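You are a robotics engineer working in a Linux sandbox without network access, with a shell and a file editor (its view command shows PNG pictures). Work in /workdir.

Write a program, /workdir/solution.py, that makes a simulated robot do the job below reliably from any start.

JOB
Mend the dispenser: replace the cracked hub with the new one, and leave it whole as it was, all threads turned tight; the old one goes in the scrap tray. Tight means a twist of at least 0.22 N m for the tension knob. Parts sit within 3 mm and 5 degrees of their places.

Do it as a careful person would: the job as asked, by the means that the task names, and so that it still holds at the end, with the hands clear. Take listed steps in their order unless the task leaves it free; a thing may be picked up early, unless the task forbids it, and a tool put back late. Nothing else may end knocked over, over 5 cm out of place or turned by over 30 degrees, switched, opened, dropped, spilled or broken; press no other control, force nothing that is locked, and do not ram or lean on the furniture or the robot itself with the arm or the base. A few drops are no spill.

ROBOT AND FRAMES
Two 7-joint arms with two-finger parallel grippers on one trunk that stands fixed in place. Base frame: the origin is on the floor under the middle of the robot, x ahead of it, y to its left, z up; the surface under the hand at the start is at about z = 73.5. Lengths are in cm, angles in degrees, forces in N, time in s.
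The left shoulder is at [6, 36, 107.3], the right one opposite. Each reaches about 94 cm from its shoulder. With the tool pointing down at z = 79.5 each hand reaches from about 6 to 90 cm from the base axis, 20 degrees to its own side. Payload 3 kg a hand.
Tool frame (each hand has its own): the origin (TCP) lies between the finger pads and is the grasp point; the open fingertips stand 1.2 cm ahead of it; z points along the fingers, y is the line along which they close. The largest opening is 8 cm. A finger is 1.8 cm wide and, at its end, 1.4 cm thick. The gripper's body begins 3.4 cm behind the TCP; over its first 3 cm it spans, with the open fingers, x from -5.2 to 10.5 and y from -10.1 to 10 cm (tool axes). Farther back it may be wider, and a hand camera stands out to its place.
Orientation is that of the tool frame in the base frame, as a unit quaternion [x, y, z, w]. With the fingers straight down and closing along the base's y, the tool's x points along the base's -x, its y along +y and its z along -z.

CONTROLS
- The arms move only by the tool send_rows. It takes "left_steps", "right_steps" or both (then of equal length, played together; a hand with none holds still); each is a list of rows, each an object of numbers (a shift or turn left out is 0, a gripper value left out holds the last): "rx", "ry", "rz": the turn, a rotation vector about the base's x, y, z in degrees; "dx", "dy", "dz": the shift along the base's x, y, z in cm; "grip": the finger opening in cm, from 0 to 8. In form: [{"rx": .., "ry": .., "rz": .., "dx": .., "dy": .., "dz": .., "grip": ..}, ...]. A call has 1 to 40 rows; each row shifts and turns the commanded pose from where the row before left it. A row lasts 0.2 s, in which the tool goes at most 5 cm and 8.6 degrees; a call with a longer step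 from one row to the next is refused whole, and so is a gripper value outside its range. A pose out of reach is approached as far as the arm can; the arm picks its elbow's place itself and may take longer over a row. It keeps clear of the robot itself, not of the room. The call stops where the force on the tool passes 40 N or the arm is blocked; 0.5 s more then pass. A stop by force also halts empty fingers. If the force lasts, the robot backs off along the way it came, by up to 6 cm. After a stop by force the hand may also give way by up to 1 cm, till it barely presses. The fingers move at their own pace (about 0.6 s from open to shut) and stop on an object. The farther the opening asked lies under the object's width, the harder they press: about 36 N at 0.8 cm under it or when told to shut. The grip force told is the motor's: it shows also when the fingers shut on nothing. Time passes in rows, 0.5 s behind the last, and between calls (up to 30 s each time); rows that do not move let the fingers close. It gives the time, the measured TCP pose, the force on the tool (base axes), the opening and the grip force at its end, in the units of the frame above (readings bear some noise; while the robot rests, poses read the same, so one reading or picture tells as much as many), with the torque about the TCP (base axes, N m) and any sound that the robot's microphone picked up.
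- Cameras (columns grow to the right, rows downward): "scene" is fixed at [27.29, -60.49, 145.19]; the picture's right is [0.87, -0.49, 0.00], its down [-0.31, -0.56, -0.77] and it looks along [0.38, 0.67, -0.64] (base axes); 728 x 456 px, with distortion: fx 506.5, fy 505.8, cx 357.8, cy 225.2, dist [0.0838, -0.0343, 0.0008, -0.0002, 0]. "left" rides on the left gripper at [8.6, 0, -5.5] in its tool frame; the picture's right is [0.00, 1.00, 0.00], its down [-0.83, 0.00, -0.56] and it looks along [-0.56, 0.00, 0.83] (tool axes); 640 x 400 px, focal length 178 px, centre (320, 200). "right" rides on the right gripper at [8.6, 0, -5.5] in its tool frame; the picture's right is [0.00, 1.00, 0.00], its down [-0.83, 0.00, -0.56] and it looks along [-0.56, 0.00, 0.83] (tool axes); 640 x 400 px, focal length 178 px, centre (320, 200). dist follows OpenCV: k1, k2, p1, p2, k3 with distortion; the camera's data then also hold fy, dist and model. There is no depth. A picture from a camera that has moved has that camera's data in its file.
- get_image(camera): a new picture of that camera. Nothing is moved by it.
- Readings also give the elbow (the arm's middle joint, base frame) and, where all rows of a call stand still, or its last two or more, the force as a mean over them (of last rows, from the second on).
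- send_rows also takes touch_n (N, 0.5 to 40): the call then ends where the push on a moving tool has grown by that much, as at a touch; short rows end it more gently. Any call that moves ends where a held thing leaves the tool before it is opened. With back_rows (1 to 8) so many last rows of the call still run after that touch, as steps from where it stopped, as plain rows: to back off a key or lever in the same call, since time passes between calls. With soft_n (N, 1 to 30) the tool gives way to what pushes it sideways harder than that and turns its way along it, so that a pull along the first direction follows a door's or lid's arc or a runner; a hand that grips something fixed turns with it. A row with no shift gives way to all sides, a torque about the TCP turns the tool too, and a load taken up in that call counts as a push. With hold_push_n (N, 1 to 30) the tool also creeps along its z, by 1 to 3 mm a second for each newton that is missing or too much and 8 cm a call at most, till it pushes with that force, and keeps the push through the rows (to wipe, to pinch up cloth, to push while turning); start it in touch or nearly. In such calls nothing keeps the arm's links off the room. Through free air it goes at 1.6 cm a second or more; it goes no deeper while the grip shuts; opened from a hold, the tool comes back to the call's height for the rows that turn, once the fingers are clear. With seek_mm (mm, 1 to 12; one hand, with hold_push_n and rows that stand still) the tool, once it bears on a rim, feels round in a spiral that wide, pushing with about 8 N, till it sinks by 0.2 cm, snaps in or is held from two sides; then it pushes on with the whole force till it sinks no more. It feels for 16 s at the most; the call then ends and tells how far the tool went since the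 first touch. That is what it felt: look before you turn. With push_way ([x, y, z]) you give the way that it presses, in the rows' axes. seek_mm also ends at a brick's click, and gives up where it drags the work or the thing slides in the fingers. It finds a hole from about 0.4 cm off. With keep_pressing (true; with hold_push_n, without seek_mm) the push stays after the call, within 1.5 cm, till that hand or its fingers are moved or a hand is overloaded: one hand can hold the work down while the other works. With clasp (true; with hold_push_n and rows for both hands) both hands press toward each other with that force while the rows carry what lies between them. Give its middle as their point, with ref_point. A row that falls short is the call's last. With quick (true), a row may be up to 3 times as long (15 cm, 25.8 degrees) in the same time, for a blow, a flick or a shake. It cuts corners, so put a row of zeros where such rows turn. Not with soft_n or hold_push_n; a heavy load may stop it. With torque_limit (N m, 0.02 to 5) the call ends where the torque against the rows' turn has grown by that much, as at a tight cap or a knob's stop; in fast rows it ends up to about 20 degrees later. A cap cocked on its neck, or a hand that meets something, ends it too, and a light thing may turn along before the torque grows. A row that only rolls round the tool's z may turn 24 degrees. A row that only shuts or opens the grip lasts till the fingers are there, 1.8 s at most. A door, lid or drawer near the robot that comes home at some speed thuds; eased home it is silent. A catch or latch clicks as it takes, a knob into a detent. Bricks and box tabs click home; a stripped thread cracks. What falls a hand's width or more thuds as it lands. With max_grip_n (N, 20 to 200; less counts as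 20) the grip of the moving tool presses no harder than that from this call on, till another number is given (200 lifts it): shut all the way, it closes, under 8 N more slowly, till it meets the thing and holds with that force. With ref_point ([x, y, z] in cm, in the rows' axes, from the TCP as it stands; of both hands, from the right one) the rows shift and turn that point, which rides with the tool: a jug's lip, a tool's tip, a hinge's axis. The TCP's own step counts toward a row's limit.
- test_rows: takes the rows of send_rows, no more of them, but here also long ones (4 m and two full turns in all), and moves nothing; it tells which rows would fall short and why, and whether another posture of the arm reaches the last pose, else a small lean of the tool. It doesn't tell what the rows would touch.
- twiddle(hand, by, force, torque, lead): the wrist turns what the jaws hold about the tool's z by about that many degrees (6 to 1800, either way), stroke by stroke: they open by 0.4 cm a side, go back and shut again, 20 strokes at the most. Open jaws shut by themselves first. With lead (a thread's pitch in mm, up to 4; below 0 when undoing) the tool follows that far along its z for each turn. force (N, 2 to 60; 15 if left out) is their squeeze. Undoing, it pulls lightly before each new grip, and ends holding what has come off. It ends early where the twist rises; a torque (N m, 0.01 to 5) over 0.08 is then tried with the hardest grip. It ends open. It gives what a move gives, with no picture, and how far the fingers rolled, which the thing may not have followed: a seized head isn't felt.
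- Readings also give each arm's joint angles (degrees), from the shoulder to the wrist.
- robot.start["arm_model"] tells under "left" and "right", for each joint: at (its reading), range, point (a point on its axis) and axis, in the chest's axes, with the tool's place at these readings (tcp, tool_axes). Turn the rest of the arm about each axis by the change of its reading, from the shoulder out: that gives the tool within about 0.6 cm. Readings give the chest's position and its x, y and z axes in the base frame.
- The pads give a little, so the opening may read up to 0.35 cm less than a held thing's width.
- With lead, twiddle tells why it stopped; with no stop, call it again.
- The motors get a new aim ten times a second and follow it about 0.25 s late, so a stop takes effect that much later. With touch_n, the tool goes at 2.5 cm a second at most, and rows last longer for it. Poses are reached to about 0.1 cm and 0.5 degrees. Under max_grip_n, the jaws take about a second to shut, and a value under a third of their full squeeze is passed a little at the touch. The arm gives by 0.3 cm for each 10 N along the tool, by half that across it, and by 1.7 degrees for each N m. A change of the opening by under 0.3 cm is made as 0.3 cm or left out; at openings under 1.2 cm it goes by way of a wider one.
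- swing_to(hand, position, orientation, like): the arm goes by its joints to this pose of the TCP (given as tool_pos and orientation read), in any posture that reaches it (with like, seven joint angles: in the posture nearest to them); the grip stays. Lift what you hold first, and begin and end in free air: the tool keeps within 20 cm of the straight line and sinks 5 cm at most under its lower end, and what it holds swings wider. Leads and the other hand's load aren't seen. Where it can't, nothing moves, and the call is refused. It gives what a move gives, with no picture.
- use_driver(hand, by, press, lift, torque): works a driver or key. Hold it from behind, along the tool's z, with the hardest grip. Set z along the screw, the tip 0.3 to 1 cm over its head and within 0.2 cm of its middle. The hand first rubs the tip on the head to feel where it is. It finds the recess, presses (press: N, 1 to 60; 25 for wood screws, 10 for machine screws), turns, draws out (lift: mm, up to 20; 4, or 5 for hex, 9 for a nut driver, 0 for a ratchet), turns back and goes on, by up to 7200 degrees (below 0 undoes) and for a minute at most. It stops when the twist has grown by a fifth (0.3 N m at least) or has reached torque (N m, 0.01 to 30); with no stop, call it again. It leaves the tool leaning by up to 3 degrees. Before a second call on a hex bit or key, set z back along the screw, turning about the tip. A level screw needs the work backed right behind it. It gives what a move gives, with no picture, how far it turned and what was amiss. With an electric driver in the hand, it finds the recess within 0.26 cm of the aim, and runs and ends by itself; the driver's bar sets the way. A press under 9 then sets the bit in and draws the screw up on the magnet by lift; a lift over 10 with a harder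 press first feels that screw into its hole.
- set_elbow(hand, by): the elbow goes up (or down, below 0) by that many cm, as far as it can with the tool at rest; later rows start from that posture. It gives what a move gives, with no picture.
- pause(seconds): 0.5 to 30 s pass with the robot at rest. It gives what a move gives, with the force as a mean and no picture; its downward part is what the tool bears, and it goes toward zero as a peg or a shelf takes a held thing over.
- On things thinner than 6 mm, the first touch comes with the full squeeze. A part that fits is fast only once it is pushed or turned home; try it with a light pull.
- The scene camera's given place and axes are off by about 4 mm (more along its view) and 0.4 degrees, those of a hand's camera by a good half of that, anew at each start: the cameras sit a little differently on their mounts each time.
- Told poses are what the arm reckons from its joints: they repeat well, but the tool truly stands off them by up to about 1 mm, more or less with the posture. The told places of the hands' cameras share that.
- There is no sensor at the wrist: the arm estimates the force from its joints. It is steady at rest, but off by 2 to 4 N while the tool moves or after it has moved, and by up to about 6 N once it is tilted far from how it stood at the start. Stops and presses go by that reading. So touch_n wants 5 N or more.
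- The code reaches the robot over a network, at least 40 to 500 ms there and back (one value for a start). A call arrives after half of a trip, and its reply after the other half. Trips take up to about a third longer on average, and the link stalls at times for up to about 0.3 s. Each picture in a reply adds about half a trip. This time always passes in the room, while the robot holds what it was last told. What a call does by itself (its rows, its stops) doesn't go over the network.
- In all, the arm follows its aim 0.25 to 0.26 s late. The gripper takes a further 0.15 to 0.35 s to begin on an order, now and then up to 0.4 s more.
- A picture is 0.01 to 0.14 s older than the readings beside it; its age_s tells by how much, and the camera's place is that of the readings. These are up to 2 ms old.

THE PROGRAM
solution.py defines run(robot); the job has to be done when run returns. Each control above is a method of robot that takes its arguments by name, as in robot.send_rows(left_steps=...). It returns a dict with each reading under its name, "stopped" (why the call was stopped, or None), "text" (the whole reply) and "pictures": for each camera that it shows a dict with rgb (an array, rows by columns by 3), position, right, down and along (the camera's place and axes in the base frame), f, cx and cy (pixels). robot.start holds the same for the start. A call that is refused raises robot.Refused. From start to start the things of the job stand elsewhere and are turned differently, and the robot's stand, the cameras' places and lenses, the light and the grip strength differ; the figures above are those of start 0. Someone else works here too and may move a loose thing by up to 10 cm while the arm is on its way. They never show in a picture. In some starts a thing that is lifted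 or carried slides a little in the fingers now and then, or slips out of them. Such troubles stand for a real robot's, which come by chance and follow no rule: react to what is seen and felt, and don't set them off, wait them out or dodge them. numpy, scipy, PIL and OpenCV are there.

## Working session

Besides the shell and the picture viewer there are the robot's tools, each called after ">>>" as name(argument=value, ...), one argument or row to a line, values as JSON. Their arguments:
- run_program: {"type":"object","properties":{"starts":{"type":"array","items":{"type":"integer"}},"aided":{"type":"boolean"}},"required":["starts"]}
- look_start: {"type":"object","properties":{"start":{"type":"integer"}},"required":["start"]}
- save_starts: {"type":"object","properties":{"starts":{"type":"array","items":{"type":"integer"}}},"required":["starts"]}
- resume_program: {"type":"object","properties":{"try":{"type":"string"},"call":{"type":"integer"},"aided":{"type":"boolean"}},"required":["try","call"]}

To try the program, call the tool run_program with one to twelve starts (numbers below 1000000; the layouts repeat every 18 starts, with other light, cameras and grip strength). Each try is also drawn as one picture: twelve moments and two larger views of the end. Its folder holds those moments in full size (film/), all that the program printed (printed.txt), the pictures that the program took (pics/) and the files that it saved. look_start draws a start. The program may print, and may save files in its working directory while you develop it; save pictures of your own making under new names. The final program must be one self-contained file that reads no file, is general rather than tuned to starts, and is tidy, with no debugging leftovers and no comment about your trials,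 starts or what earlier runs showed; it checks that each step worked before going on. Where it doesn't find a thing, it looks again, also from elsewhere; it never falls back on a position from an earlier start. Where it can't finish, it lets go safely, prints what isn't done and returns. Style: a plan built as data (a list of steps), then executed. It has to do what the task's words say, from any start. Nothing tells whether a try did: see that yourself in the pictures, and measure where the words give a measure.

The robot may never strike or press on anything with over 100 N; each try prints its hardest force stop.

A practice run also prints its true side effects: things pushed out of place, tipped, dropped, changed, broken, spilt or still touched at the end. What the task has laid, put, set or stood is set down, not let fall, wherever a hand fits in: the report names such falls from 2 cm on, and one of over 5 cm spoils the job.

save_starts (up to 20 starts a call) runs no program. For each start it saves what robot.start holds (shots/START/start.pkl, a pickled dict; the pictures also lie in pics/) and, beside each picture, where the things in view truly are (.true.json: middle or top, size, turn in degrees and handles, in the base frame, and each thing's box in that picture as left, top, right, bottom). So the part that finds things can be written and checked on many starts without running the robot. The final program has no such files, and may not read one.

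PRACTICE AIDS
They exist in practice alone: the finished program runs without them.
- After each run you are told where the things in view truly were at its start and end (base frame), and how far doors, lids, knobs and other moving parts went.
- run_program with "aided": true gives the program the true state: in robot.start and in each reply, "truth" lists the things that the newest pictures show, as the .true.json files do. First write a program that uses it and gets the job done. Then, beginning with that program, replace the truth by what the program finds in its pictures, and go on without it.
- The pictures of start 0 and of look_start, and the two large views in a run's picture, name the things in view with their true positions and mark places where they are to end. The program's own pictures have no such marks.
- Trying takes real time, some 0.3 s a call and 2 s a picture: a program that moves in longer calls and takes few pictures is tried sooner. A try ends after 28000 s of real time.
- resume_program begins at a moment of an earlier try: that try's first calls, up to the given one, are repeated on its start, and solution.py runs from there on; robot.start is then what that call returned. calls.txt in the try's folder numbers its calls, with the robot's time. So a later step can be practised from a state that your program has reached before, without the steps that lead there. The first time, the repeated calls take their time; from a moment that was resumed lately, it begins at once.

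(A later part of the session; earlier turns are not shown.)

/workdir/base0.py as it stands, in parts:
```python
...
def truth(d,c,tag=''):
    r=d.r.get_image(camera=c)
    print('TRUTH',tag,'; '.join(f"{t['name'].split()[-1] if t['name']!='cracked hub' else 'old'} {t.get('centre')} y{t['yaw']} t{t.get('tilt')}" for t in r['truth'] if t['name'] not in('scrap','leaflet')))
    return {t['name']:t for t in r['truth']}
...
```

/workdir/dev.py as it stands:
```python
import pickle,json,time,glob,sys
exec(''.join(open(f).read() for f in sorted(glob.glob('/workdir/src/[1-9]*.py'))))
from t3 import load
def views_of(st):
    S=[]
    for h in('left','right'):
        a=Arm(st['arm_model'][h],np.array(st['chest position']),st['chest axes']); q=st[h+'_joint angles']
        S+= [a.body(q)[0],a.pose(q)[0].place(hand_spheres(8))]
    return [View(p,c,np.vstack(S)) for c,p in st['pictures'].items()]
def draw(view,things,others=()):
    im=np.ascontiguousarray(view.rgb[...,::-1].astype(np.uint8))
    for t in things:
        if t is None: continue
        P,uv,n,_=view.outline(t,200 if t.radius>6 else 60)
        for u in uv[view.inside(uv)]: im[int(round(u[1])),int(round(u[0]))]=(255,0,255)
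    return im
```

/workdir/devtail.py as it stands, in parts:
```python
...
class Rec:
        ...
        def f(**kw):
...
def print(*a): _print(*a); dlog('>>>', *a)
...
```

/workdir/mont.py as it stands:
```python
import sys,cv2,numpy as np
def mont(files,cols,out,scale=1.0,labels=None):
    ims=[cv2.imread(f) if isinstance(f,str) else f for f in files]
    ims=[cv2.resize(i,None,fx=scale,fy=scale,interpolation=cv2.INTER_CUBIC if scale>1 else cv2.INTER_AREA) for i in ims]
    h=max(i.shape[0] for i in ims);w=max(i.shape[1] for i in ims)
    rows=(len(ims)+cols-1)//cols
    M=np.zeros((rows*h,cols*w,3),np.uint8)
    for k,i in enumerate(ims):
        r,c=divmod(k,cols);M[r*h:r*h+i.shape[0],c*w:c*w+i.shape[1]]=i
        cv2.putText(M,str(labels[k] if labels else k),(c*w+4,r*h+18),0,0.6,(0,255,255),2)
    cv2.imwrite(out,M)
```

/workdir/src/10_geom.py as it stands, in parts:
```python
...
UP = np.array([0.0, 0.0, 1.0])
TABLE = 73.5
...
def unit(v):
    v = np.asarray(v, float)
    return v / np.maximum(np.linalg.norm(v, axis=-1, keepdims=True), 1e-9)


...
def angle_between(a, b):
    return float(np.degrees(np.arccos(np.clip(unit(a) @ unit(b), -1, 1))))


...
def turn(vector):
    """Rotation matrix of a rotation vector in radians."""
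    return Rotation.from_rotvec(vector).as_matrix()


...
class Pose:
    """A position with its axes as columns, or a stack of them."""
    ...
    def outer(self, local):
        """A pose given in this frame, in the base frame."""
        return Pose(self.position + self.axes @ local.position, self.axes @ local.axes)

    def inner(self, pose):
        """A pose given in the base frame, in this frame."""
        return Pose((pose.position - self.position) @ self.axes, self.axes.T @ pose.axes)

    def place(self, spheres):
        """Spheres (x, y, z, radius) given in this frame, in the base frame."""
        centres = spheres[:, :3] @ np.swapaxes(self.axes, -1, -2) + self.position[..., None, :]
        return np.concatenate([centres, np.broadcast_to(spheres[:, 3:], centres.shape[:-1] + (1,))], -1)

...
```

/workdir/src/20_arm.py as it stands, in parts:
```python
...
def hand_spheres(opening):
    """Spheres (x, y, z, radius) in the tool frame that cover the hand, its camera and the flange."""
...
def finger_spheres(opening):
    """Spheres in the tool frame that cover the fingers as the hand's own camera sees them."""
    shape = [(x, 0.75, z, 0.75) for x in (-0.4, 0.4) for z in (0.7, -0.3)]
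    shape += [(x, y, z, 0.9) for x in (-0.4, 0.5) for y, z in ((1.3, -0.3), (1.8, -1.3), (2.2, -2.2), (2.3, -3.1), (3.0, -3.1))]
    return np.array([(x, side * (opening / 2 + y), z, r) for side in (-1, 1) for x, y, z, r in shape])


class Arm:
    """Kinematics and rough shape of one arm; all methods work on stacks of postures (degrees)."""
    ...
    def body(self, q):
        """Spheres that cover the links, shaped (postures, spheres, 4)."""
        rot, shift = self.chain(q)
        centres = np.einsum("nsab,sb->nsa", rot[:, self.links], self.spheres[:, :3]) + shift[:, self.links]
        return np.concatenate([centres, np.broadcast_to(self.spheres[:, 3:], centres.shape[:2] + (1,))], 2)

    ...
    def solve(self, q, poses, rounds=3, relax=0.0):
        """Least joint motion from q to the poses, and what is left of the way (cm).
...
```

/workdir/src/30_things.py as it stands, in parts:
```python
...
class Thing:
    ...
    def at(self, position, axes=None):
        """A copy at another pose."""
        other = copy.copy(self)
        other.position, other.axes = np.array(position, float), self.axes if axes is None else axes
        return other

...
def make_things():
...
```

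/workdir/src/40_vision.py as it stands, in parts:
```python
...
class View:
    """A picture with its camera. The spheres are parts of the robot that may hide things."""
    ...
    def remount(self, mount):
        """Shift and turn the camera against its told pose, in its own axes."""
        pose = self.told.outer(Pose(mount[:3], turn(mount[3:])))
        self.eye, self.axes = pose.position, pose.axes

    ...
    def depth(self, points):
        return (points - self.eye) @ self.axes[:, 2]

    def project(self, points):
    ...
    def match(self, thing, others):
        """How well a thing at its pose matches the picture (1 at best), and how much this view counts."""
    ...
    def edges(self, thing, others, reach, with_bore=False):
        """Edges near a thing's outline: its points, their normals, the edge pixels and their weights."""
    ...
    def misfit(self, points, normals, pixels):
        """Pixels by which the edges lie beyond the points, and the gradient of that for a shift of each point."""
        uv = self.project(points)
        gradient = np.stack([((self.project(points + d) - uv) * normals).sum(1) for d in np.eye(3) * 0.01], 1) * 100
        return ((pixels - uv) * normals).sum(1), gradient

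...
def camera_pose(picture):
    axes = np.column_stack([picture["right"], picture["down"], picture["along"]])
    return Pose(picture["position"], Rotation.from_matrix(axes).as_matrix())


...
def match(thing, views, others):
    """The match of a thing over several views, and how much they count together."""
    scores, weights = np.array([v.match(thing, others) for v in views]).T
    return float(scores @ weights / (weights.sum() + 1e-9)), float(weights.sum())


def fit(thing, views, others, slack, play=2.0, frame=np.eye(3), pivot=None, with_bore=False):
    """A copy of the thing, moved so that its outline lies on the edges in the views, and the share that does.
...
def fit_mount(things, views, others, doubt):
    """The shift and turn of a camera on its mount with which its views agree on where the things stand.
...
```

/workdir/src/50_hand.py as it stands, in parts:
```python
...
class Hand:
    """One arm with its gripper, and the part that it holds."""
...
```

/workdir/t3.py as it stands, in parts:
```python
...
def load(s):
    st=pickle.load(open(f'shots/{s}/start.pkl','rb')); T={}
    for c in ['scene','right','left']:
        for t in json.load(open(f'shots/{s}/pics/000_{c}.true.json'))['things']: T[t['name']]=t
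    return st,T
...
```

```bash
cd /workdir; cut -c1-210 runs/012_start0/dev.txt | grep -v plan_put | sed -n 1,135p
```

```text
   search [0.5s] #0 True leaflet [82.4   8.18 86.65] tilt 0.0
   search [0.1s] #0 True foot [68.75 10.63 83.3 ] tilt 0.0
   search [0.8s] #0 True tray [ 60.78 -25.95  75.25] tilt 0.0
   search [1.1s] #0 True new hub [ 59.24 -11.98  75.  ] tilt 0.0
#1 t6 swing_to r 0 {} -> [47.95, -62.01, 116.48] F[-0.1, -0.4, -0.9] Mz0.06 w8.01 
>>> Done: find the things on the table.
#2 t9 swing_to l 0 {} -> [67.26, 6.92, 106.51] F[-2.1, 0.0, 1.9] Mz0.03 w8.01 
#4 t13 swing_to l 0 {} -> [72.26, 12.49, 106.51] F[-3.1, -0.7, -0.3] Mz-0.11 w8.01 
#6 t16 swing_to l 0 {} -> [71.73, 7.95, 106.55] F[-1.7, -0.7, 1.5] Mz-0.11 w8.01 
#8 t19 swing_to l 0 {} -> [52.95, 8.39, 106.47] F[-1.5, 0.2, 0.5] Mz0.09 w8.01 
#9 t21 send_rows l 7 {} -> [52.77, 8.4, 89.57] F[-1.5, -1.4, 0.3] Mz0.04 w8.01 
#11 t24 send_rows l 10 {} -> [52.83, 8.46, 106.5] F[-1.1, -1.0, -2.5] Mz0.06 w8.01 
#12 t29 swing_to l 0 {} -> [69.29, 26.62, 106.51] F[-3.6, -2.4, -0.3] Mz0.07 w8.01 
#13 t31 send_rows l 7 {} -> [69.27, 26.62, 89.53] F[-2.2, 1.4, 2.3] Mz0.06 w8.01 
   confirm [0.1s] #14 True m[0.86 6.23] foot [68.95 10.87 83.3 ] tilt 0.0 err [ 0.05 -0.13  0.  ] ttilt 0
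   confirm [0.2s] #14 True m[1.   4.88] new hub [ 59.48 -11.9   75.  ] tilt 0.0 err [ 0.08 -0.3   0.  ] ttilt 0
   confirm [0.2s] #14 True m[1.   5.43] tray [ 61.14 -26.44  75.25] tilt 0.0
>>> Done: check the cameras.
   choose [1.0s] knob->table left cost 0.05 az 165 Grasp(angle=0, height=2.3, ahead=0, width=4.1)
#16 t36 send_rows l 10 {} -> [69.28, 26.68, 106.42] F[-3.1, 0.2, -0.7] Mz0.21 w8.01 
#17 t38 swing_to l 0 {} -> [68.92, 10.9, 106.46] F[-2.5, 1.2, 0.1] Mz-0.09 w8.01 
   confirm [0.0s] #19 True m[0.86 1.39] foot [68.98 10.86 83.3 ] tilt 0.0 err [ 0.08 -0.14  0.  ] ttilt 0
#20 t40 send_rows l 3 {} -> [69.04, 10.83, 100.58] F[-2.4, 0.3, 2.1] Mz-0.06 w7.59 
   confirm [0.0s] #21 True m[0.92 1.21] foot [68.98 10.9  83.3 ] tilt 0.0 err [ 0.08 -0.1   0.  ] ttilt 0
#22 t43 send_rows l 9 {'touch_n': 9} -> [69.09, 10.91, 96.12] F[-2.2, 0.6, 1.6] Mz0.0 w7.59 
#23 t45 send_rows l 7 {'touch_n': 7} -> [69.04, 10.95, 94.56] F[-1.1, -2.2, 0.5] Mz-0.13 w7.59 
#24 t46 send_rows l 1 {} -> [69.02, 10.91, 94.57] F[-1.1, -2.4, 0.4] Mz-0.15 w4.2 
#25 t113 twiddle l 0 {'by': -1000, 'torque': 0.8, 'lead': -1.5} -> [68.96, 10.98, 94.85] F[-2.9, -1.4, 0.2] Mz-0.12 w6.39 fingers rolled: -820.0 / strokes: 6
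#26 t177 twiddle l 0 {'by': -1000, 'torque': 0.8, 'lead': -1.5} -> [68.94, 10.95, 95.13] F[-2.4, -1.5, 1.3] Mz0.03 w6.39 fingers rolled: -720.0 / strokes: 5
#27 t210 twiddle l 0 {'by': -1000, 'torque': 0.8, 'lead': -1.5} -> [68.94, 10.97, 95.72] F[-1.5, 1.2, 1.0] Mz0.02 w4.2 fingers rolled: -360.0 / strokes: 3 / stopped: it has come off its thread and is still held
#28 t212 send_rows l 1 {} -> [68.94, 10.97, 95.71] F[-1.5, 1.1, 1.0] Mz0.03 w4.2 
#29 t213 send_rows l 4 {'touch_n': 14} -> [68.96, 10.95, 97.42] F[-2.2, -0.3, -0.8] Mz-0.21 w4.2 
   measure_load [0.0s] #30 True in hand [0.  0.1 2. ] axis [ 1.4 -0.1] knob [68.82 10.91 96.76] tilt 1.1 err [-0.08 -0.09  0.16] ttilt 1
#31 t220 send_rows l 26 {} -> [56.21, 29.11, 80.53] F[-2.3, -0.9, 0.6] Mz-0.11 w4.2 
   measure_load [0.0s] #33 True in hand [-0.   0.1  2. ] axis [ 1.5 -0.1] knob [56.06 29.04 79.82] tilt 0.4 err [-0.04 -0.06  0.12] ttilt 1
#34 t223 send_rows l 9 {'touch_n': 7} -> [56.03, 29.1, 76.18] F[-2.3, -0.8, 0.1] Mz-0.08 w4.2 
#35 t225 send_rows l 11 {'touch_n': 6} -> [56.02, 29.1, 75.66] F[-2.6, -0.1, 0.6] Mz-0.01 w4.2 stopped in row 7 (left hand): the force on the tool changed by as much as was asked; the commanded pose now lies on
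   lower [0.0s] 0.16
#36 t226 send_rows l 1 {} -> [56.02, 29.1, 75.66] F[-2.6, -0.2, 0.5] Mz-0.01 w6.21 
#37 t228 send_rows l 6 {} -> [56.03, 29.22, 81.72] F[-2.2, -0.4, 0.1] Mz-0.13 w6.21 
   confirm [0.0s] #38 True m[1. 2.] knob [55.96 29.02 74.85] tilt 0.0 err [-0.04 -0.08  0.05] ttilt 0
>>> Done: undo the knob and put it aside.
   choose [2.3s] grip->table left cost 0.05 az 165 Grasp(angle=0, height=6.2, ahead=0, width=3.35)
#39 t234 send_rows l 13 {} -> [56.01, 29.34, 106.5] F[-1.9, -0.9, -0.7] Mz-0.09 w6.21 
#40 t237 swing_to l 0 {} -> [68.99, 10.88, 106.48] F[-2.4, -0.6, 1.0] Mz-0.1 w6.21 
   confirm [0.0s] #42 True m[0.87 1.39] foot [69.01 10.85 83.3 ] tilt 0.0 err [ 0.11 -0.15  0.  ] ttilt 0
#43 t239 send_rows l 4 {} -> [69.03, 10.87, 97.11] F[-1.3, -2.0, 0.4] Mz-0.11 w6.9 
   confirm [0.0s] #44 True m[0.93 1.21] foot [68.99 10.9  83.3 ] tilt 0.0 err [ 0.09 -0.1   0.  ] ttilt 0
#45 t242 send_rows l 10 {'touch_n': 9} -> [68.99, 10.97, 92.55] F[-2.2, -2.2, 2.0] Mz-0.03 w6.9 
#46 t244 send_rows l 7 {'touch_n': 7} -> [68.97, 10.94, 90.99] F[-3.2, -2.3, 2.3] Mz-0.13 w6.9 
#47 t245 send_rows l 1 {} -> [69.06, 10.93, 91.0] F[-2.6, -2.3, 0.8] Mz-0.03 w3.39 
#48 t250 send_rows l 21 {'touch_n': 14} -> [68.99, 10.95, 101.26] F[-4.1, 0.3, -1.7] Mz-0.15 w3.39 
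   measure_load [0.0s] #49 True in hand [-0.11  0.06  6.16] axis [-0.3  0.2] grip [69.07 10.99 98.81] tilt 0.5 err [ 0.17 -0.01  0.01] ttilt 0
#50 t259 send_rows l 31 {} -> [76.93, 43.92, 84.75] F[-3.4, -1.7, 0.8] Mz-0.11 w3.39 
   measure_load [0.0s] #52 True in hand [-0.11  0.06  6.16] axis [-0.3  0.2] grip [77.02 43.97 82.31] tilt 0.3 err [ 0.22 -0.03  0.01] ttilt 1
#53 t262 send_rows l 9 {'touch_n': 7} -> [76.85, 43.91, 80.4] F[-1.8, 0.1, 1.6] Mz-0.04 w3.39 
#54 t264 send_rows l 11 {'touch_n': 6} -> [76.86, 43.88, 79.71] F[-0.8, 0.0, 2.3] Mz-0.17 w3.39 stopped in row 8 (left hand): the force on the tool changed by as much as was asked; the commanded pose now lies o
   lower [0.0s] 0.06
#55 t265 send_rows l 1 {} -> [76.87, 43.88, 79.71] F[-1.0, 0.0, 1.8] Mz-0.12 w5.37 
#56 t267 send_rows l 5 {} -> [76.81, 43.93, 85.74] F[-1.8, 0.4, -0.9] Mz-0.04 w5.37 
   confirm [0.0s] #57 True m[1.   1.48] grip [76.91 43.99 77.25] tilt 0.0 err [ 0.11 -0.01  0.05] ttilt 0
>>> Done: lift off the grip.
   choose [1.9s] roll->table left cost 0.10 az -75 Grasp(angle=78, height=6.4, ahead=0.3, width=5.3)
#58 t272 send_rows l 12 {} -> [76.77, 43.91, 106.41] F[-2.6, 0.2, 1.0] Mz-0.04 w5.37 
#59 t275 swing_to l 0 {} -> [67.39, 16.9, 106.51] F[-1.9, 0.0, -0.5] Mz0.04 w5.37 
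   confirm [0.0s] #61 True m[0.82 1.12] foot [68.88 10.97 83.3 ] tilt 0.0 err [-0.02 -0.03  0.  ] ttilt 0
#62 t278 send_rows l 10 {} -> [67.25, 16.83, 83.88] F[-0.5, -0.2, 0.6] Mz0.06 w7.98 
   confirm [0.0s] #63 True m[0.92 1.3 ] foot [68.9  10.92 83.3 ] tilt 0.0 err [-0.   -0.08  0.  ] ttilt 0
#64 t281 send_rows l 9 {'touch_n': 9} -> [68.44, 12.62, 82.98] F[-1.9, 2.2, 1.7] Mz0.18 w7.98 
#65 t283 send_rows l 7 {'touch_n': 7} -> [68.81, 11.21, 82.67] F[-3.6, 0.9, 1.4] Mz0.31 w7.98 
#66 t285 send_rows l 1 {} -> [68.82, 11.22, 82.68] F[-3.6, 0.9, 1.3] Mz0.32 w5.31 
#67 t293 send_rows l 38 {'touch_n': 14} -> [68.83, 11.26, 101.72] F[-3.7, -1.5, -2.1] Mz0.28 w5.31 
   measure_load [0.0s] #68 True in hand [-6.33  0.02  1.42] axis [78.7 -0. ] plug [ 68.83  11.07 102.33] tilt 0.7 err [-0.07  0.07  0.03] ttilt 0
#69 t302 send_rows l 33 {} -> [58.94, 47.11, 85.02] F[-2.7, -1.8, 1.7] Mz0.25 w5.31 
   measure_load [0.0s] #71 True in hand [-6.33  0.04  1.42] axis [78.7 -0.1] plug [58.96 46.95 85.55] tilt 0.3 err [-0.04  0.05 -0.05] ttilt 1
#72 t304 send_rows l 9 {'touch_n': 7} -> [58.97, 47.14, 80.81] F[-3.0, -0.6, 2.0] Mz0.15 w5.31 
#73 t307 send_rows l 11 {'touch_n': 6} -> [58.97, 47.12, 79.98] F[-3.6, -2.2, 4.3] Mz0.39 w5.31 stopped in row 8 (left hand): the force on the tool changed by as much as was asked; the commanded pose now lies o
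   lower [0.0s] -0.01
#74 t308 send_rows l 1 {} -> [58.97, 47.12, 79.99] F[-3.5, -2.1, 4.0] Mz0.39 w7.32 
#75 t310 send_rows l 5 {} -> [57.49, 52.83, 81.23] F[-3.4, -3.4, 0.6] Mz0.45 w7.32 
   confirm [0.0s] #76 True m[0.87 2.  ] plug [59.04 46.83 80.6 ] tilt 0.0 err [-0.06 -0.07 -0.  ] ttilt 0
>>> Done: lift off the roll with its plug.
   choose [0.9s] cracked hub->tray left cost 0.12 az 30 Grasp(angle=67, height=2.55, ahead=0.45, width=3.55)
#77 t314 send_rows l 14 {} -> [57.43, 52.83, 106.5] F[-3.9, -0.9, -1.8] Mz0.33 w7.32 
#78 t319 swing_to l 0 {} -> [63.76, 7.92, 106.52] F[-2.5, -0.7, 0.2] Mz0.01 w7.32 
   confirm [0.0s] #80 True m[0.82 2.  ] foot [68.91 10.77 83.3 ] tilt 0.0 err [ 0.01 -0.23  0.  ] ttilt 0
#81 t323 send_rows l 11 {} -> [63.74, 7.88, 80.3] F[-1.9, -1.3, 0.9] Mz0.15 w7.02 
   confirm [0.0s] #82 True m[0.78 2.  ] foot [68.92 10.86 83.3 ] tilt 0.0 err [ 0.02 -0.14  0.  ] ttilt 0
#83 t326 send_rows l 10 {'touch_n': 9} -> [67.35, 9.95, 78.55] F[-2.5, -1.3, -0.8] Mz0.16 w7.02 
#84 t328 send_rows l 7 {'touch_n': 7} -> [68.54, 10.63, 77.93] F[-2.7, -3.0, 0.3] Mz0.29 w7.02 
#85 t329 send_rows l 1 {} -> [68.53, 10.65, 77.93] F[-2.5, -2.5, -0.2] Mz0.29 w3.54 
#86 t337 send_rows l 40 {'touch_n': 14} -> [68.53, 10.63, 97.9] F[-3.0, -0.3, -3.2] Mz0.14 w3.54 
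   measure_load [0.0s] #87 False in hand [-2.35  0.01  1.46] axis [67.3  0.1] cracked hub [68.92 10.85 96.66] tilt 0.1 err [-0.08 -0.05 -0.04] ttilt 0
#88 t345 send_rows l 32 {} -> [61.33, -26.39, 82.84] F[-1.7, -0.6, 2.9] Mz0.13 w3.54 
   measure_load [0.0s] #90 False in hand [-2.35  0.01  1.46] axis [67.3  0.1] cracked hub [ 61.2  -26.44  81.5 ] tilt 26.2 err [-0.   -0.04  0.  ] ttilt 26
#91 t348 send_rows l 9 {'touch_n': 7} -> [61.36, -26.41, 78.64] F[-0.4, -0.4, -0.1] Mz0.08 w3.54 
#92 t350 send_rows l 11 {'touch_n': 6} -> [61.36, -26.46, 77.82] F[-0.1, -1.0, -0.3] Mz0.17 w3.54 stopped in row 9 (left hand): the force on the tool changed by as much as was asked; the commanded pose now lies
   lower [0.0s] -0.04
#93 t352 send_rows l 1 {} -> [61.37, -26.46, 77.82] F[-0.1, -0.9, -0.1] Mz0.17 w5.52 
#94 t354 send_rows l 6 {} -> [57.41, -26.4, 82.39] F[-2.1, -0.5, -2.2] Mz0.02 w5.52 
   confirm [0.0s] #95 True m[0.66 2.  ] cracked hub [ 60.25 -26.52  75.4 ] tilt 0.0 err [-0.15 -0.12  0.  ] ttilt 0
>>> Done: put the cracked hub in the scrap tray.
   choose [0.4s] new hub->rod left cost 0.18 az -75 Grasp(angle=67, height=2.55, ahead=0.45, width=3.55)
#96 t358 send_rows l 13 {} -> [57.38, -26.35, 106.34] F[-1.5, -0.9, 0.3] Mz0.08 w5.52 
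#97 t362 swing_to l 0 {} -> [57.88, -6.13, 106.47] F[-4.0, -1.4, 0.6] Mz0.32 w5.52 
   confirm [0.0s] #99 True m[1.  1.1] new hub [ 59.35 -11.67  75.  ] tilt 0.0 err [-0.05 -0.07  0.  ] ttilt 0
#100 t366 send_rows l 11 {} -> [57.8, -5.96, 78.94] F[-1.6, -0.1, 1.4] Mz0.05 w7.02 
   confirm [0.0s] #101 True m[1. 2.] new hub [ 59.39 -11.62  75.  ] tilt 0.0 err [-0.01 -0.02  0.  ] ttilt 0
#102 t368 send_rows l 9 {'touch_n': 9} -> [58.89, -9.87, 77.3] F[-2.3, -0.6, 0.5] Mz0.29 w7.02 
#103 t370 send_rows l 7 {'touch_n': 7} -> [59.26, -11.22, 76.65] F[-2.6, 1.2, 1.2] Mz0.17 w7.02 
#104 t372 send_rows l 1 {} -> [59.23, -11.23, 76.63] F[-2.4, 1.3, 1.2] Mz0.14 w3.45 
#105 t373 send_rows l 5 {} -> [59.27, -11.23, 81.64] F[-3.1, -0.7, -0.9] Mz0.31 w3.45 
   measure_load [0.0s] #106 True in hand [-2.72  0.09  1.53] axis [66.9 -0.1] new hub [ 59.24 -11.62  80.06] tilt 0.0 err [-0.16  0.08  0.06] ttilt 0
#107 t382 send_rows l 38 {} -> [68.98, 25.27, 86.23] F[-2.5, 0.5, 0.9] Mz0.19 w3.45 
   confirm [0.0s] #109 True m[0.95 1.68] foot [68.93 10.89 83.3 ] tilt 0.0 err [ 0.03 -0.11  0.  ] ttilt 0
   measure_load [0.0s] #109 True in hand [-2.71  0.08  1.53] axis [66.6  0.1] new hub [68.87 24.9  84.61] tilt 0.5 err [-0.03  0.1   0.01] ttilt 0
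#110 t386 send_rows l 15 {} -> [68.93, 11.25, 98.21] F[-0.3, 0.2, 1.0] Mz-0.02 w3.45 
   measure_load [0.0s] #111 True in hand [-2.77  0.09  1.56] axis [67.  0.] new hub [68.84 10.86 96.56] tilt 0.4 err [-0.06  0.06 -0.04] ttilt 0
#112 t388 send_rows l 3 {'touch_n': 7} -> [69.03, 11.27, 97.06] F[-1.7, -1.8, 1.9] Mz0.07 w3.45 
   measure_load [0.0s] #113 True in hand [-2.77  0.08  1.56] axis [67.  0.] new hub [68.94 10.89 95.39] tilt 0.0 err [-0.06  0.09 -0.01] ttilt 0
#114 t389 send_rows l 1 {} -> [69.02, 11.22, 96.83] F[-1.9, -0.3, 2.0] Mz0.15 w3.45 
#115 t392 send_rows l 13 {'touch_n': 6} -> [69.03, 11.31, 94.97] F[-2.2, 1.9, 3.4] Mz0.09 w3.42 
#116 t395 send_rows l 32 {'touch_n': 7} -> [68.99, 11.32, 91.18] F[-2.5, 2.7, -1.6] Mz0.11 w3.42 stopped in row 9 (left hand): the force on the tool changed by as much as was asked; the commanded pose now lies 
#117 t397 send_rows l 25 {'touch_n': 10} -> [69.0, 11.33, 88.88] F[-0.2, 1.3, -0.8] Mz0.05 w3.42 stopped in row 7 (left hand): the force on the tool changed by as much as was asked; the commanded pose now lies 
   lower [0.0s] 10.52
>>> While trying to fit the new hub: the new hub stops 10.5 cm above its seat.
#118 t401 send_rows l 19 {'touch_n': 14} -> [69.01, 11.22, 98.14] F[-2.2, -2.9, -1.9] Mz0.14 w3.42 
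   measure_load [0.0s] #119 True in hand [-2.79  0.09  1.51] axis [68.  -0.1] new hub [68.9  10.89 96.48] tilt 1.0 err [-0.1   0.09 -0.02] ttilt 1
#120 t406 send_rows l 18 {} -> [68.98, 25.18, 86.26] F[-1.6, -0.8, 0.2] Mz0.04 w3.42 
   confirm [0.0s] #122 True m[0.95 1.68] foot [68.93 10.87 83.3 ] tilt 0.0 err [ 0.03 -0.13  0.  ] ttilt 0
   measure_load [0.0s] #122 True in hand [-2.72  0.08  1.48] axis [67.6  0.1] new hub [68.86 24.79 84.63] tilt 0.3 err [-0.04  0.09  0.03] ttilt 0
#123 t410 send_rows l 17 {} -> [68.95, 11.27, 98.2] F[-1.1, -0.5, 1.6] Mz-0.02 w3.42 
   measure_load [0.0s] #124 True in hand [-2.79  0.09  1.51] axis [67.9 -0.1] new hub [68.84 10.89 96.53] tilt 0.4 err [-0.06 -0.01 -0.07] ttilt 0
#125 t412 send_rows l 3 {'touch_n': 7} -> [69.05, 11.27, 97.1] F[-2.3, -0.5, 1.4] Mz0.04 w3.42 
   measure_load [0.0s] #126 True in hand [-2.79  0.09  1.51] axis [68.  -0.1] new hub [68.94 10.87 95.44] tilt 0.2 err [-0.06  0.07 -0.06] ttilt 0
```

```bash
cd /workdir && cut -c1-170 runs/012_start0/dev.txt | grep -v plan_put | sed -n '136,162p;$p'; cut -c1-170 runs/012_start1/dev.txt | sed -n '/knob->table left/,+22p' | tail -14
cat > rl.py <<'E'
# load a run's log: views with hand state
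from dev import *
def load_log(run):
    L=pickle.load(open(f'runs/{run}/log.pkl','rb')); st=L[0][2]
    arms={h:Arm(st['arm_model'][h],np.array(st['chest position']),st['chest axes']) for h in('left','right')}
    out={};last=st
    for n,(name,kw,r) in enumerate(L):
        if name=='get_image':
            c=kw['camera']; out[n]=(c,r,last)
        else: last=r
    def view(n,mount=np.zeros(6)):
        c,r,last=out[n]; p=dict(r['pictures'][c]); p['rgb']=cv2.imdecode(p['rgb'],1)
        S=[];F=np.zeros((0,4)); tool=None
        for h in arms:
            P=Pose(last[h+'_tool_pos'],Rotation.from_quat(last[h+'_orientation']).as_matrix()); w=last[h+'_gripper_width']
            if h==c:
                tool=camera_pose(p).outer(Hand.CAMERA.inner(Pose(np.zeros(3),np.eye(3)))); F=tool.place(finger_spheres(w))
            else: S+=[arms[h].body(last[h+'_joint angles'])[0],P.place(hand_spheres(w))]
        v=View(p,c,np.vstack(S),mount,F); v.tool=tool; v.truth={t['name']:t for t in r.get('truth',[])}; v.n=n; v.q=last.get(c+'_joint angles'); v.w=last.get(c+'_gripper_width')
        return v
    return out,view
TN = {'foot': 'dispenser foot', 'new hub': 'hub', 'roll': 'green film roll', 'plug': 'black roll plug', 'grip': 'dispenser grip', 'knob': 'tension knob', 'cracked hub': 'cracked hub', 'tray': 'scrap tray'}
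def true_things(v):
    X=make_things(); out={}
    for n,k in TN.items():
        t=v.truth.get(k)
        if t and 'centre' in t:
            x=X[n]; x.axes=turn(UP*np.radians(t['yaw'])) if n=='tray' else np.eye(3); x.position=np.array(t['centre'])-UP*(9.8 if n=='foot' else x.height/2)
            if n in('foot','tray'): x.position[2]=TABLE
            out[n]=x
    return out
if __name__=='__main__':
    from mont import mont
    out,view=load_log(sys.argv[1]); ns=eval(sys.argv[2])
    mont([np.ascontiguousarray(view(n).rgb[...,::-1].astype(np.uint8)) for n in ns],int(sys.argv[3]) if len(sys.argv)>3 else 3,'v/z.png',float(sys.argv[4]) if len(sys.argv)>4 else 0.7,ns)
E
python3 rl.py 012_start0 "[3,5,7,10,14,82,87,109,144]"
```

```text
#127 t413 send_rows l 2 {} -> [69.04, 11.25, 96.7] F[-2.6, -0.2, 2.1] Mz0.14 w3.42 
#128 t416 send_rows l 12 {'touch_n': 6} -> [69.0, 11.3, 94.88] F[-1.4, -1.0, 1.3] Mz0.22 w3.42 
#129 t423 send_rows l 32 {'touch_n': 7} -> [69.0, 11.34, 78.91] F[-0.5, -0.8, 2.2] Mz-0.02 w3.42 
#130 t425 send_rows l 11 {'touch_n': 6} -> [68.97, 11.35, 78.35] F[-1.1, -1.3, 3.3] Mz0.06 w3.42 stopped in row 7 (left hand): the force on the tool changed by as much as
   lower [0.0s] -0.00
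#131 t426 send_rows l 1 {} -> [68.97, 11.35, 78.34] F[-0.9, -1.3, 3.0] Mz0.05 w5.43 
#132 t428 send_rows l 6 {} -> [68.88, 16.85, 80.53] F[-1.9, -1.1, 1.5] Mz0.07 w5.43 
>>> Done: fit the new hub.
   choose [0.4s] roll->rod left cost 0.11 az -60 Grasp(angle=78, height=6.4, ahead=0.3, width=5.3)
#133 t432 send_rows l 14 {} -> [68.88, 16.88, 106.44] F[-0.3, 0.1, -0.4] Mz-0.19 w5.43 
#134 t434 swing_to l 0 {} -> [55.89, 52.18, 106.51] F[-0.7, -2.0, 0.8] Mz0.21 w5.43 
   confirm [0.0s] #136 True m[0.94 1.24] plug [59.02 46.93 80.6 ] tilt 0.0 err [-0.08  0.03 -0.  ] ttilt 0
#137 t437 send_rows l 11 {} -> [55.98, 52.28, 81.21] F[-2.3, -2.4, 0.6] Mz0.26 w8.01 
   confirm [0.0s] #138 True m[0.94 2.  ] plug [59.02 46.86 80.6 ] tilt 0.0 err [-0.08 -0.04 -0.  ] ttilt 0
#139 t440 send_rows l 10 {'touch_n': 9} -> [58.15, 48.32, 80.24] F[-4.2, 1.2, 1.7] Mz0.23 w8.01 
#140 t442 send_rows l 6 {'touch_n': 7} -> [58.86, 47.07, 80.02] F[-2.6, 1.2, -1.5] Mz0.21 w8.01 
#141 t444 send_rows l 1 {} -> [58.86, 47.11, 79.99] F[-3.4, 0.2, -0.7] Mz0.27 w5.19 
#142 t445 send_rows l 5 {} -> [58.89, 47.09, 84.98] F[-3.8, 0.2, -2.9] Mz0.33 w5.19 
   measure_load [0.0s] #143 True in hand [-6.33  0.    1.46] axis [79.   0.2] plug [58.96 46.87 85.59] tilt 0.7 err [-0.04  0.07 -0.01] ttilt 0
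#144 t451 send_rows l 21 {} -> [61.86, 23.26, 89.58] F[-2.4, 0.0, -0.6] Mz0.09 w5.19 
   confirm [0.0s] #146 None m[0. 0.] foot [68.93 10.87 83.3 ] tilt 0.0 err [ 0.03 -0.13  0.  ] ttilt 0
>>> While trying to fit the roll: the foot of the dispenser is not where it was.
   measure_load [0.0s] #147 True in hand [-6.33  0.01  1.47] axis [78.9  0.1] plug [61.92 23.02 90.2 ] tilt 0.2 err [-0.08  0.02  0.  ] ttilt 0
#148 t454 send_rows l 7 {} -> [61.91, 23.22, 89.62] F[-2.5, -0.7, -0.1] Mz0.23 w5.19 
   confirm [0.0s] #150 None m[0. 0.] foot [68.93 10.87 83.3 ] tilt 0.0 err [ 0.03 -0.13  0.  ] ttilt 0
>>> While trying to fit the roll: the foot of the dispenser is not where it was.
   measure_load [0.0s] #151 True in hand [-6.33  0.01  1.47] axis [78.9  0.1] plug [62.01 22.99 90.25] tilt 0.3 err [-0.09 -0.01  0.05] ttilt 1
real 1338 cpu 25
#28 t122 twiddle l 0 {'by': -1000, 'torque': 0.8, 'lead': -1.5} -> [67.06, 19.59, 94.91] F[-3.5, -0.5, -0.7] Mz-0.05 w6.3 fingers rolled: -850.0 / strokes: 6
#29 t188 twiddle l 0 {'by': -1000, 'torque': 0.8, 'lead': -1.5} -> [67.07, 19.62, 95.17] F[-1.2, 0.4, -0.2] Mz-0.01 w6.21 fingers rolled: -720.0 / strokes: 5
#30 t207 twiddle l 0 {'by': -1000, 'torque': 0.8, 'lead': -1.5} -> [67.07, 19.57, 95.75] F[0.9, 1.6, -1.2] Mz-0.03 w4.1 fingers rolled: -180.0 / strokes: 2 / stopped: it 
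#31 t208 send_rows l 1 {} -> [67.07, 19.57, 95.74] F[1.0, 1.6, -1.1] Mz-0.06 w4.06 
#32 t209 send_rows l 4 {'touch_n': 14} -> [67.08, 19.6, 97.44] F[1.8, -1.0, -0.5] Mz-0.19 w4.06 
   measure_load [0.0s] #33 True in hand [-0.15  0.    2.1 ] axis [ 3.5 -0.1] knob [67.06 19.57 96.63] tilt 3.9 err [-0.04 -0.03  0.13] ttilt 1
   plan_put [0.7s] knob->table none
>>> While trying to undo the knob and put it aside: no way was found to put the knob down.
   measure_load [0.0s] #34 True in hand [-0.15  0.01  2.1 ] axis [ 3.8 -0.5] knob [67.06 19.57 96.63] tilt 4.3 err [-0.04 -0.03  0.13] ttilt 1
   plan_put [0.7s] knob->table none
>>> While trying to undo the knob and put it aside: no way was found to put the knob down.
   measure_load [0.0s] #35 True in hand [-0.15  0.01  2.1 ] axis [ 3.9 -0.9] knob [67.07 19.57 96.64] tilt 4.4 err [-0.03 -0.03  0.14] ttilt 1
   plan_put [0.9s] knob->table none
>>> While trying to undo the knob and put it aside: no way was found to put the knob down.Traceback (most recent call last):
  File "/workdir/rl.py", line 35, in <module>
    mont([np.ascontiguousarray(view(n).rgb[...,::-1].astype(np.uint8)) for n in ns],int(sys.argv[3]) if len(sys.argv)>3 else 3,'v/z.png',float(sys.argv[4]) if len(sys.argv)>4 else 0.7,ns)
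                               ~~~~^^^
  File "/workdir/rl.py", line 12, in view
    c,r,last=out[n]; p=dict(r['pictures'][c]); p['rgb']=cv2.imdecode(p['rgb'],1)
             ~~~^^^
KeyError: 144
```

```bash
cd /workdir && python3 rl.py 012_start0 "[3,5,7,10,14,82,87,108,145]"
```

```text
(no output)
```

View /workdir/v/z.png

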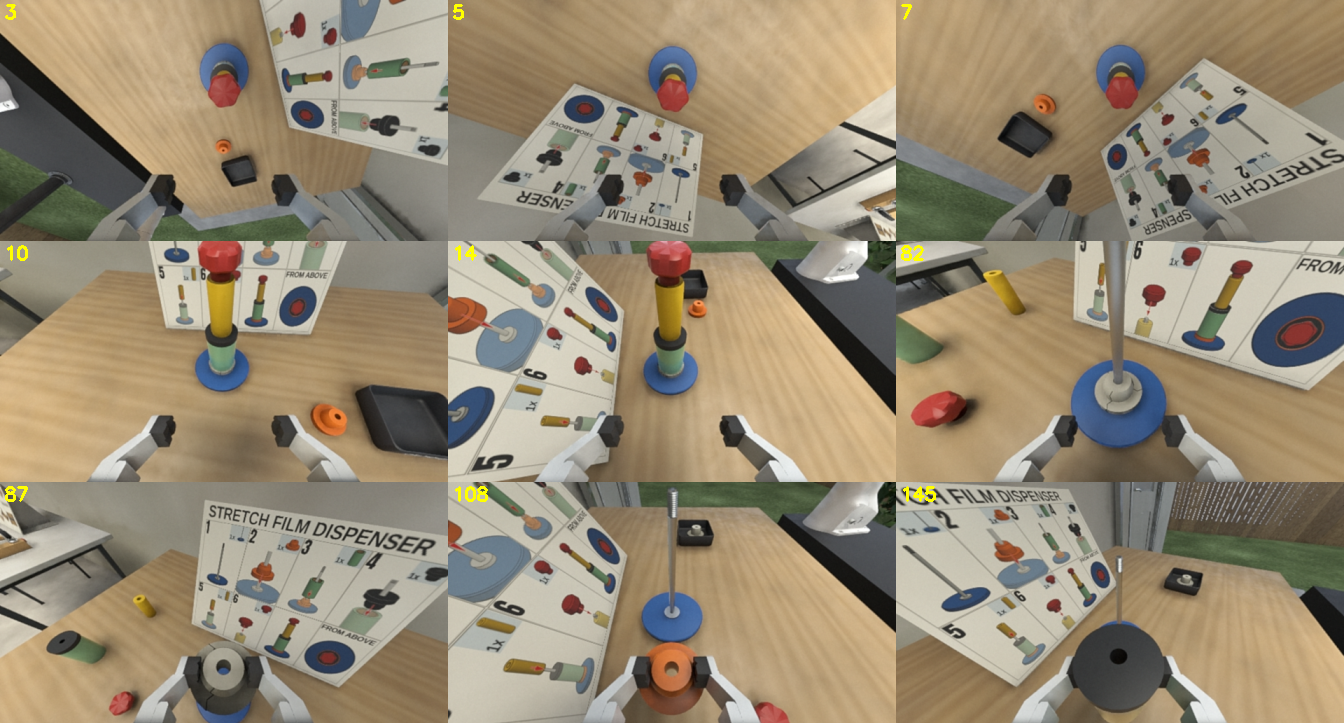

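```bash
cd /workdir && cat > t9.py <<'E'
from rl import *
np.set_printoptions(precision=3,suppress=True,linewidth=170)
out,view=load_log(sys.argv[1]); cam=sys.argv[2]
V=[view(n) for n in out if out[n][0]==cam]
Vc=V[:5]; X=true_things(Vc[0]); 
for v in Vc: X.update(true_things(v))
marks=[X[k] for k in ('foot','plug','grip','new hub')]
m0=fit_mount(marks,Vc,list(X.values()),1.0); print('5 views',m0[:3],np.degrees(m0[3:]))
# global: mount + per view shift + per thing (radius scale, z offset, xy offset)
names=['foot','new hub','grip','plug','knob','cracked hub']
def run(V,sv,sr):
  nv=len(V); spread=np.r_[[.5]*3,np.radians([.5]*3),([sv]*3+[np.radians(sr)]*3)*nv,[.04,.04,.1,.05]*len(names),.5]; st=np.zeros(len(spread)); st[:6]=m0
  for reach in (4,3,2,2):
    N=np.diag(spread**-2.);b=-st/spread**2; R={}
    for i,v in enumerate(V):
        v.remount(st[:6]); o=6+6*i; v.eye=v.eye+st[o:o+3]; v.axes=turn(st[o+3:o+6])@v.axes; T=true_things(v)
        for k,n in enumerate(names):
            if n not in T or (v.truth[TN[n]].get('tilt') or 0)>0 or (np.linalg.norm(T[n].middle-v.tool.position)<7 and n!='foot' and v.w<5.35): continue
            w=6+6*nv+4*k; t=T[n].at(T[n].position+st[w:w+3])
            P,nr,px,wt=v.edges(t,[x for x in T.values() if x.name!=n],reach)
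            if len(P)<10: continue
            miss,g=v.misfit(P,nr,px); rad=unit((P-t.position)*[1,1,0]); gr=(g*rad).sum(1); miss=miss-gr*st[w+3]-st[-1]
            A=np.zeros((len(miss),len(st))); c=np.cross(P-v.eye,g)
            A[:,:3]=-g@v.axes;A[:,3:6]=-c@v.axes;A[:,o:o+3]=-g;A[:,o+3:o+6]=-c;A[:,w:w+3]=g;A[:,w+3]=gr;A[:,-1]=1
            wt=wt/(1+(miss/(.3*reach))**2); N+=(A.T*wt)@A*4; b+=(A.T*wt)@miss*4; R.setdefault(n,[]).append(miss[wt>.2])
    st=st+np.linalg.solve(N,b)
  print('mount',st[:3],np.degrees(st[3:6]),'bias',st[-1].round(2)); 
  for k,n in enumerate(names): print(n,st[6+6*nv+4*k:][:4],'rms',np.concatenate(R.get(n,[[0]])).std().round(2))
  S=st[6:6+6*nv].reshape(-1,6); print('view shift rms',S[:,:3].std(0),np.degrees(S[:,3:].std(0)))
  return st[:6]
m=run(V,0.05,0.06)
for v in V:
    T=true_things(v)
    if 'foot' not in T: continue
    O=[x for x in T.values() if x.name!='foot']; line=f'{v.n} az {v.tool.azimuth:.0f} tilt {angle_between(v.tool.axes[:,2],-UP):.0f} alpha {angle_between(T["foot"].position-v.eye,-UP):.0f} d {np.linalg.norm(T["foot"].position-v.eye):.0f}'
    if angle_between(T["foot"].position-v.eye,-UP)>45: continue
    for mm in (m0,m):
        v.remount(mm); f,sh=fit(T['foot'],[v],O,(1,1,0,0,0,0),0.5); f2,_=fit(T['foot'],[v],O,(1,1,1,0,0,0),0.5)
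        line+=f' | {(f.position-T["foot"].position)[:2].round(2)} free {(f2.position-T["foot"].position).round(2)}'
    if match(T['foot'],[v],O)[1]>.3: print(line)
E
python3 t9.py 012_start0 left; python3 t9.py 012_start1 left | head -12
```

```text
5 views [0.11  0.202 0.091] [-0.079  0.156 -0.164]
mount [0.074 0.167 0.163] [-0.116  0.167  0.132] bias -0.47
foot [ 0.037 -0.046  0.099  0.043] rms 0.23
new hub [ 0.031 -0.064 -0.011  0.06 ] rms 0.32
grip [ 0.03  -0.041  0.06   0.021] rms 0.36
plug [ 0.021 -0.045 -0.014  0.018] rms 0.22
knob [-0.005 -0.029  0.025  0.065] rms 0.53
cracked hub [-0.02  -0.05   0.195  0.027] rms 0.42
view shift rms [0.032 0.029 0.035] [0.032 0.035 0.037]
3 az 68 tilt 0 alpha 6 d 39 | [ 0.05 -0.16] free [ 0.05 -0.15  0.11] | [ 0.1  -0.21] free [ 0.1  -0.21  0.04]
5 az -152 tilt 0 alpha 7 d 39 | [ 0.05 -0.14] free [ 0.05 -0.14  0.07] | [ 0.05 -0.06] free [ 0.05 -0.06  0.01]
7 az 138 tilt 0 alpha 6 d 39 | [ 0.06 -0.14] free [ 0.06 -0.14  0.08] | [ 0.13 -0.12] free [ 0.13 -0.12  0.01]
10 az 8 tilt 62 alpha 33 d 31 | [ 0.07 -0.08] free [ 0.09 -0.07 -0.03] | [ 0.08 -0.06] free [ 0.13 -0.05 -0.09]
14 az -92 tilt 62 alpha 32 d 31 | [ 0.04 -0.15] free [ 0.04 -0.15 -0.  ] | [ 0.06 -0.16] free [ 0.06 -0.2  -0.05]
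18 az 165 tilt 0 alpha 12 d 39 | [ 0.08 -0.14] free [ 0.08 -0.13  0.04] | [ 0.12 -0.1 ] free [ 0.12 -0.1  -0.03]
21 az 165 tilt 0 alpha 14 d 34 | [ 0.09 -0.1 ] free [ 0.07 -0.1   0.07] | [ 0.11 -0.08] free [ 0.11 -0.08  0.01]
30 az -94 tilt 0 alpha 16 d 31 | [ 0.03 -0.08] free [ 0.02 -0.1   0.12] | [ 0.   -0.06] free [ 0.   -0.08  0.06]
41 az 165 tilt 0 alpha 12 d 39 | [ 0.11 -0.15] free [ 0.11 -0.15  0.03] | [ 0.14 -0.11] free [ 0.15 -0.11 -0.03]
44 az 165 tilt 0 alpha 16 d 30 | [ 0.09 -0.09] free [ 0.07 -0.09  0.1 ] | [ 0.11 -0.08] free [ 0.11 -0.08  0.03]
49 az 165 tilt 0 alpha 14 d 34 | [ 0.07 -0.1 ] free [ 0.06 -0.09  0.05] | [ 0.1  -0.07] free [ 0.1  -0.07 -0.01]
60 az -75 tilt 78 alpha 13 d 43 | [-0.02 -0.04] free [-0.02 -0.03  0.03] | [ 0.13 -0.04] free [ 0.13 -0.05 -0.01]
63 az -75 tilt 78 alpha 26 d 22 | [-0.   -0.09] free [-0.01 -0.06  0.08] | [ 0.08 -0.12] free [ 0.08 -0.11  0.05]
79 az 30 tilt 67 alpha 10 d 43 | [ 0.01 -0.23] free [ 0.01 -0.23  0.03] | [-0.01 -0.11] free [-0.01 -0.11 -0.01]
82 az 30 tilt 67 alpha 25 d 18 | [ 0.02 -0.14] free [ 0.01 -0.15  0.06] | [ 0.04 -0.08] free [ 0.03 -0.08  0.01]
108 az -90 tilt 67 alpha 35 d 28 | [ 0.03 -0.12] free [ 0.03 -0.15 -0.05] | [ 0.06 -0.14] free [ 0.05 -0.19 -0.09]
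121 az -90 tilt 68 alpha 36 d 28 | [ 0.02 -0.14] free [ 0.02 -0.17 -0.06] | [ 0.05 -0.15] free [ 0.05 -0.22 -0.11]
5 views [ 0.008  0.102 -0.328] [-0.298  0.066  0.19 ]
mount [-0.013  0.145 -0.53 ] [-0.313  0.111  0.152] bias 0.22
foot [-0.042  0.009  0.041  0.01 ] rms 0.26
new hub [ 0.078 -0.166 -0.122 -0.063] rms 0.34
grip [ 0.017  0.011  0.052 -0.016] rms 0.34
plug [-0.035 -0.014  0.041 -0.013] rms 0.22
knob [-0.009  0.002  0.126  0.019] rms 0.61
cracked hub [-0.027  0.035 -0.044 -0.043] rms 0.49
view shift rms [0.016 0.015 0.033] [0.019 0.014 0.021]
4 az 75 tilt 0 alpha 7 d 39 | [-0.06  0.  ] free [-0.06  0.01  0.09] | [-0.05  0.06] free [-0.05  0.07  0.26]
7 az -145 tilt 0 alpha 7 d 39 | [-0.03 -0.01] free [-0.03 -0.02  0.1 ] | [-0.07 -0.05] free [-0.08 -0.06  0.27]
10 az 145 tilt 0 alpha 7 d 39 | [-0.02 -0.01] free [-0.02 -0.01  0.14] | [-0.07  0.02] free [-0.08  0.02  0.3 ]
```

```bash
cd /workdir && python3 - <<'E'
from rl import *
from mont import mont
ims=[]
for run,ns in (('012_start0',[21,30,38,14]),('012_start1',[24,33,7])):
    out,view=load_log(run)
    for n in ns:
        if n not in out: print(run,n,list(out)); continue
        v=view(n); k=true_things(v)['knob']; u=v.project(k.middle).astype(int); r=int(v.focal[0]*3.6/v.depth(k.middle))
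        im=cv2.copyMakeBorder(v.rgb[...,::-1].astype(np.uint8),80,80,80,80,0)[u[1]+80-r:u[1]+80+r,u[0]+80-r:u[0]+80+r]
        ims.append(cv2.resize(cv2.convertScaleAbs(im,alpha=1.4),(330,330),interpolation=cv2.INTER_CUBIC)); print(v.truth['tension knob'])
mont(ims,4,'v/z.png',1)
E
```

```text
{'name': 'tension knob', 'centre': [68.9, 11.0, 93.6], 'size': [4.3, 4.3, 2.7], 'yaw': -103.0, 'tilt': 0, 'foot_top_z': [92.3, 95.0]}
{'name': 'tension knob', 'centre': [68.9, 11.0, 96.6], 'size': [4.3, 4.3, 2.7], 'yaw': -2.0, 'tilt': 1, 'foot_top_z': [95.2, 98.0]}
{'name': 'tension knob', 'centre': [56.0, 29.1, 74.8], 'size': [4.3, 4.3, 2.7], 'yaw': -2.0, 'tilt': 0, 'foot_top_z': [73.5, 76.2]}
{'name': 'tension knob', 'centre': [68.9, 11.0, 93.6], 'size': [4.3, 4.3, 2.7], 'yaw': -103.0, 'tilt': 0, 'foot_top_z': [92.3, 95.0]}
{'name': 'tension knob', 'centre': [67.1, 19.6, 93.6], 'size': [4.3, 4.3, 2.7], 'yaw': -117.0, 'tilt': 0, 'foot_top_z': [92.3, 95.0]}
{'name': 'tension knob', 'centre': [67.1, 19.6, 96.5], 'size': [4.3, 4.3, 2.7], 'yaw': -170.0, 'tilt': 1, 'foot_top_z': [95.2, 97.9]}
{'name': 'tension knob', 'centre': [67.1, 19.6, 93.6], 'size': [4.3, 4.3, 2.7], 'yaw': -117.0, 'tilt': 0, 'foot_top_z': [92.3, 95.0]}
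```

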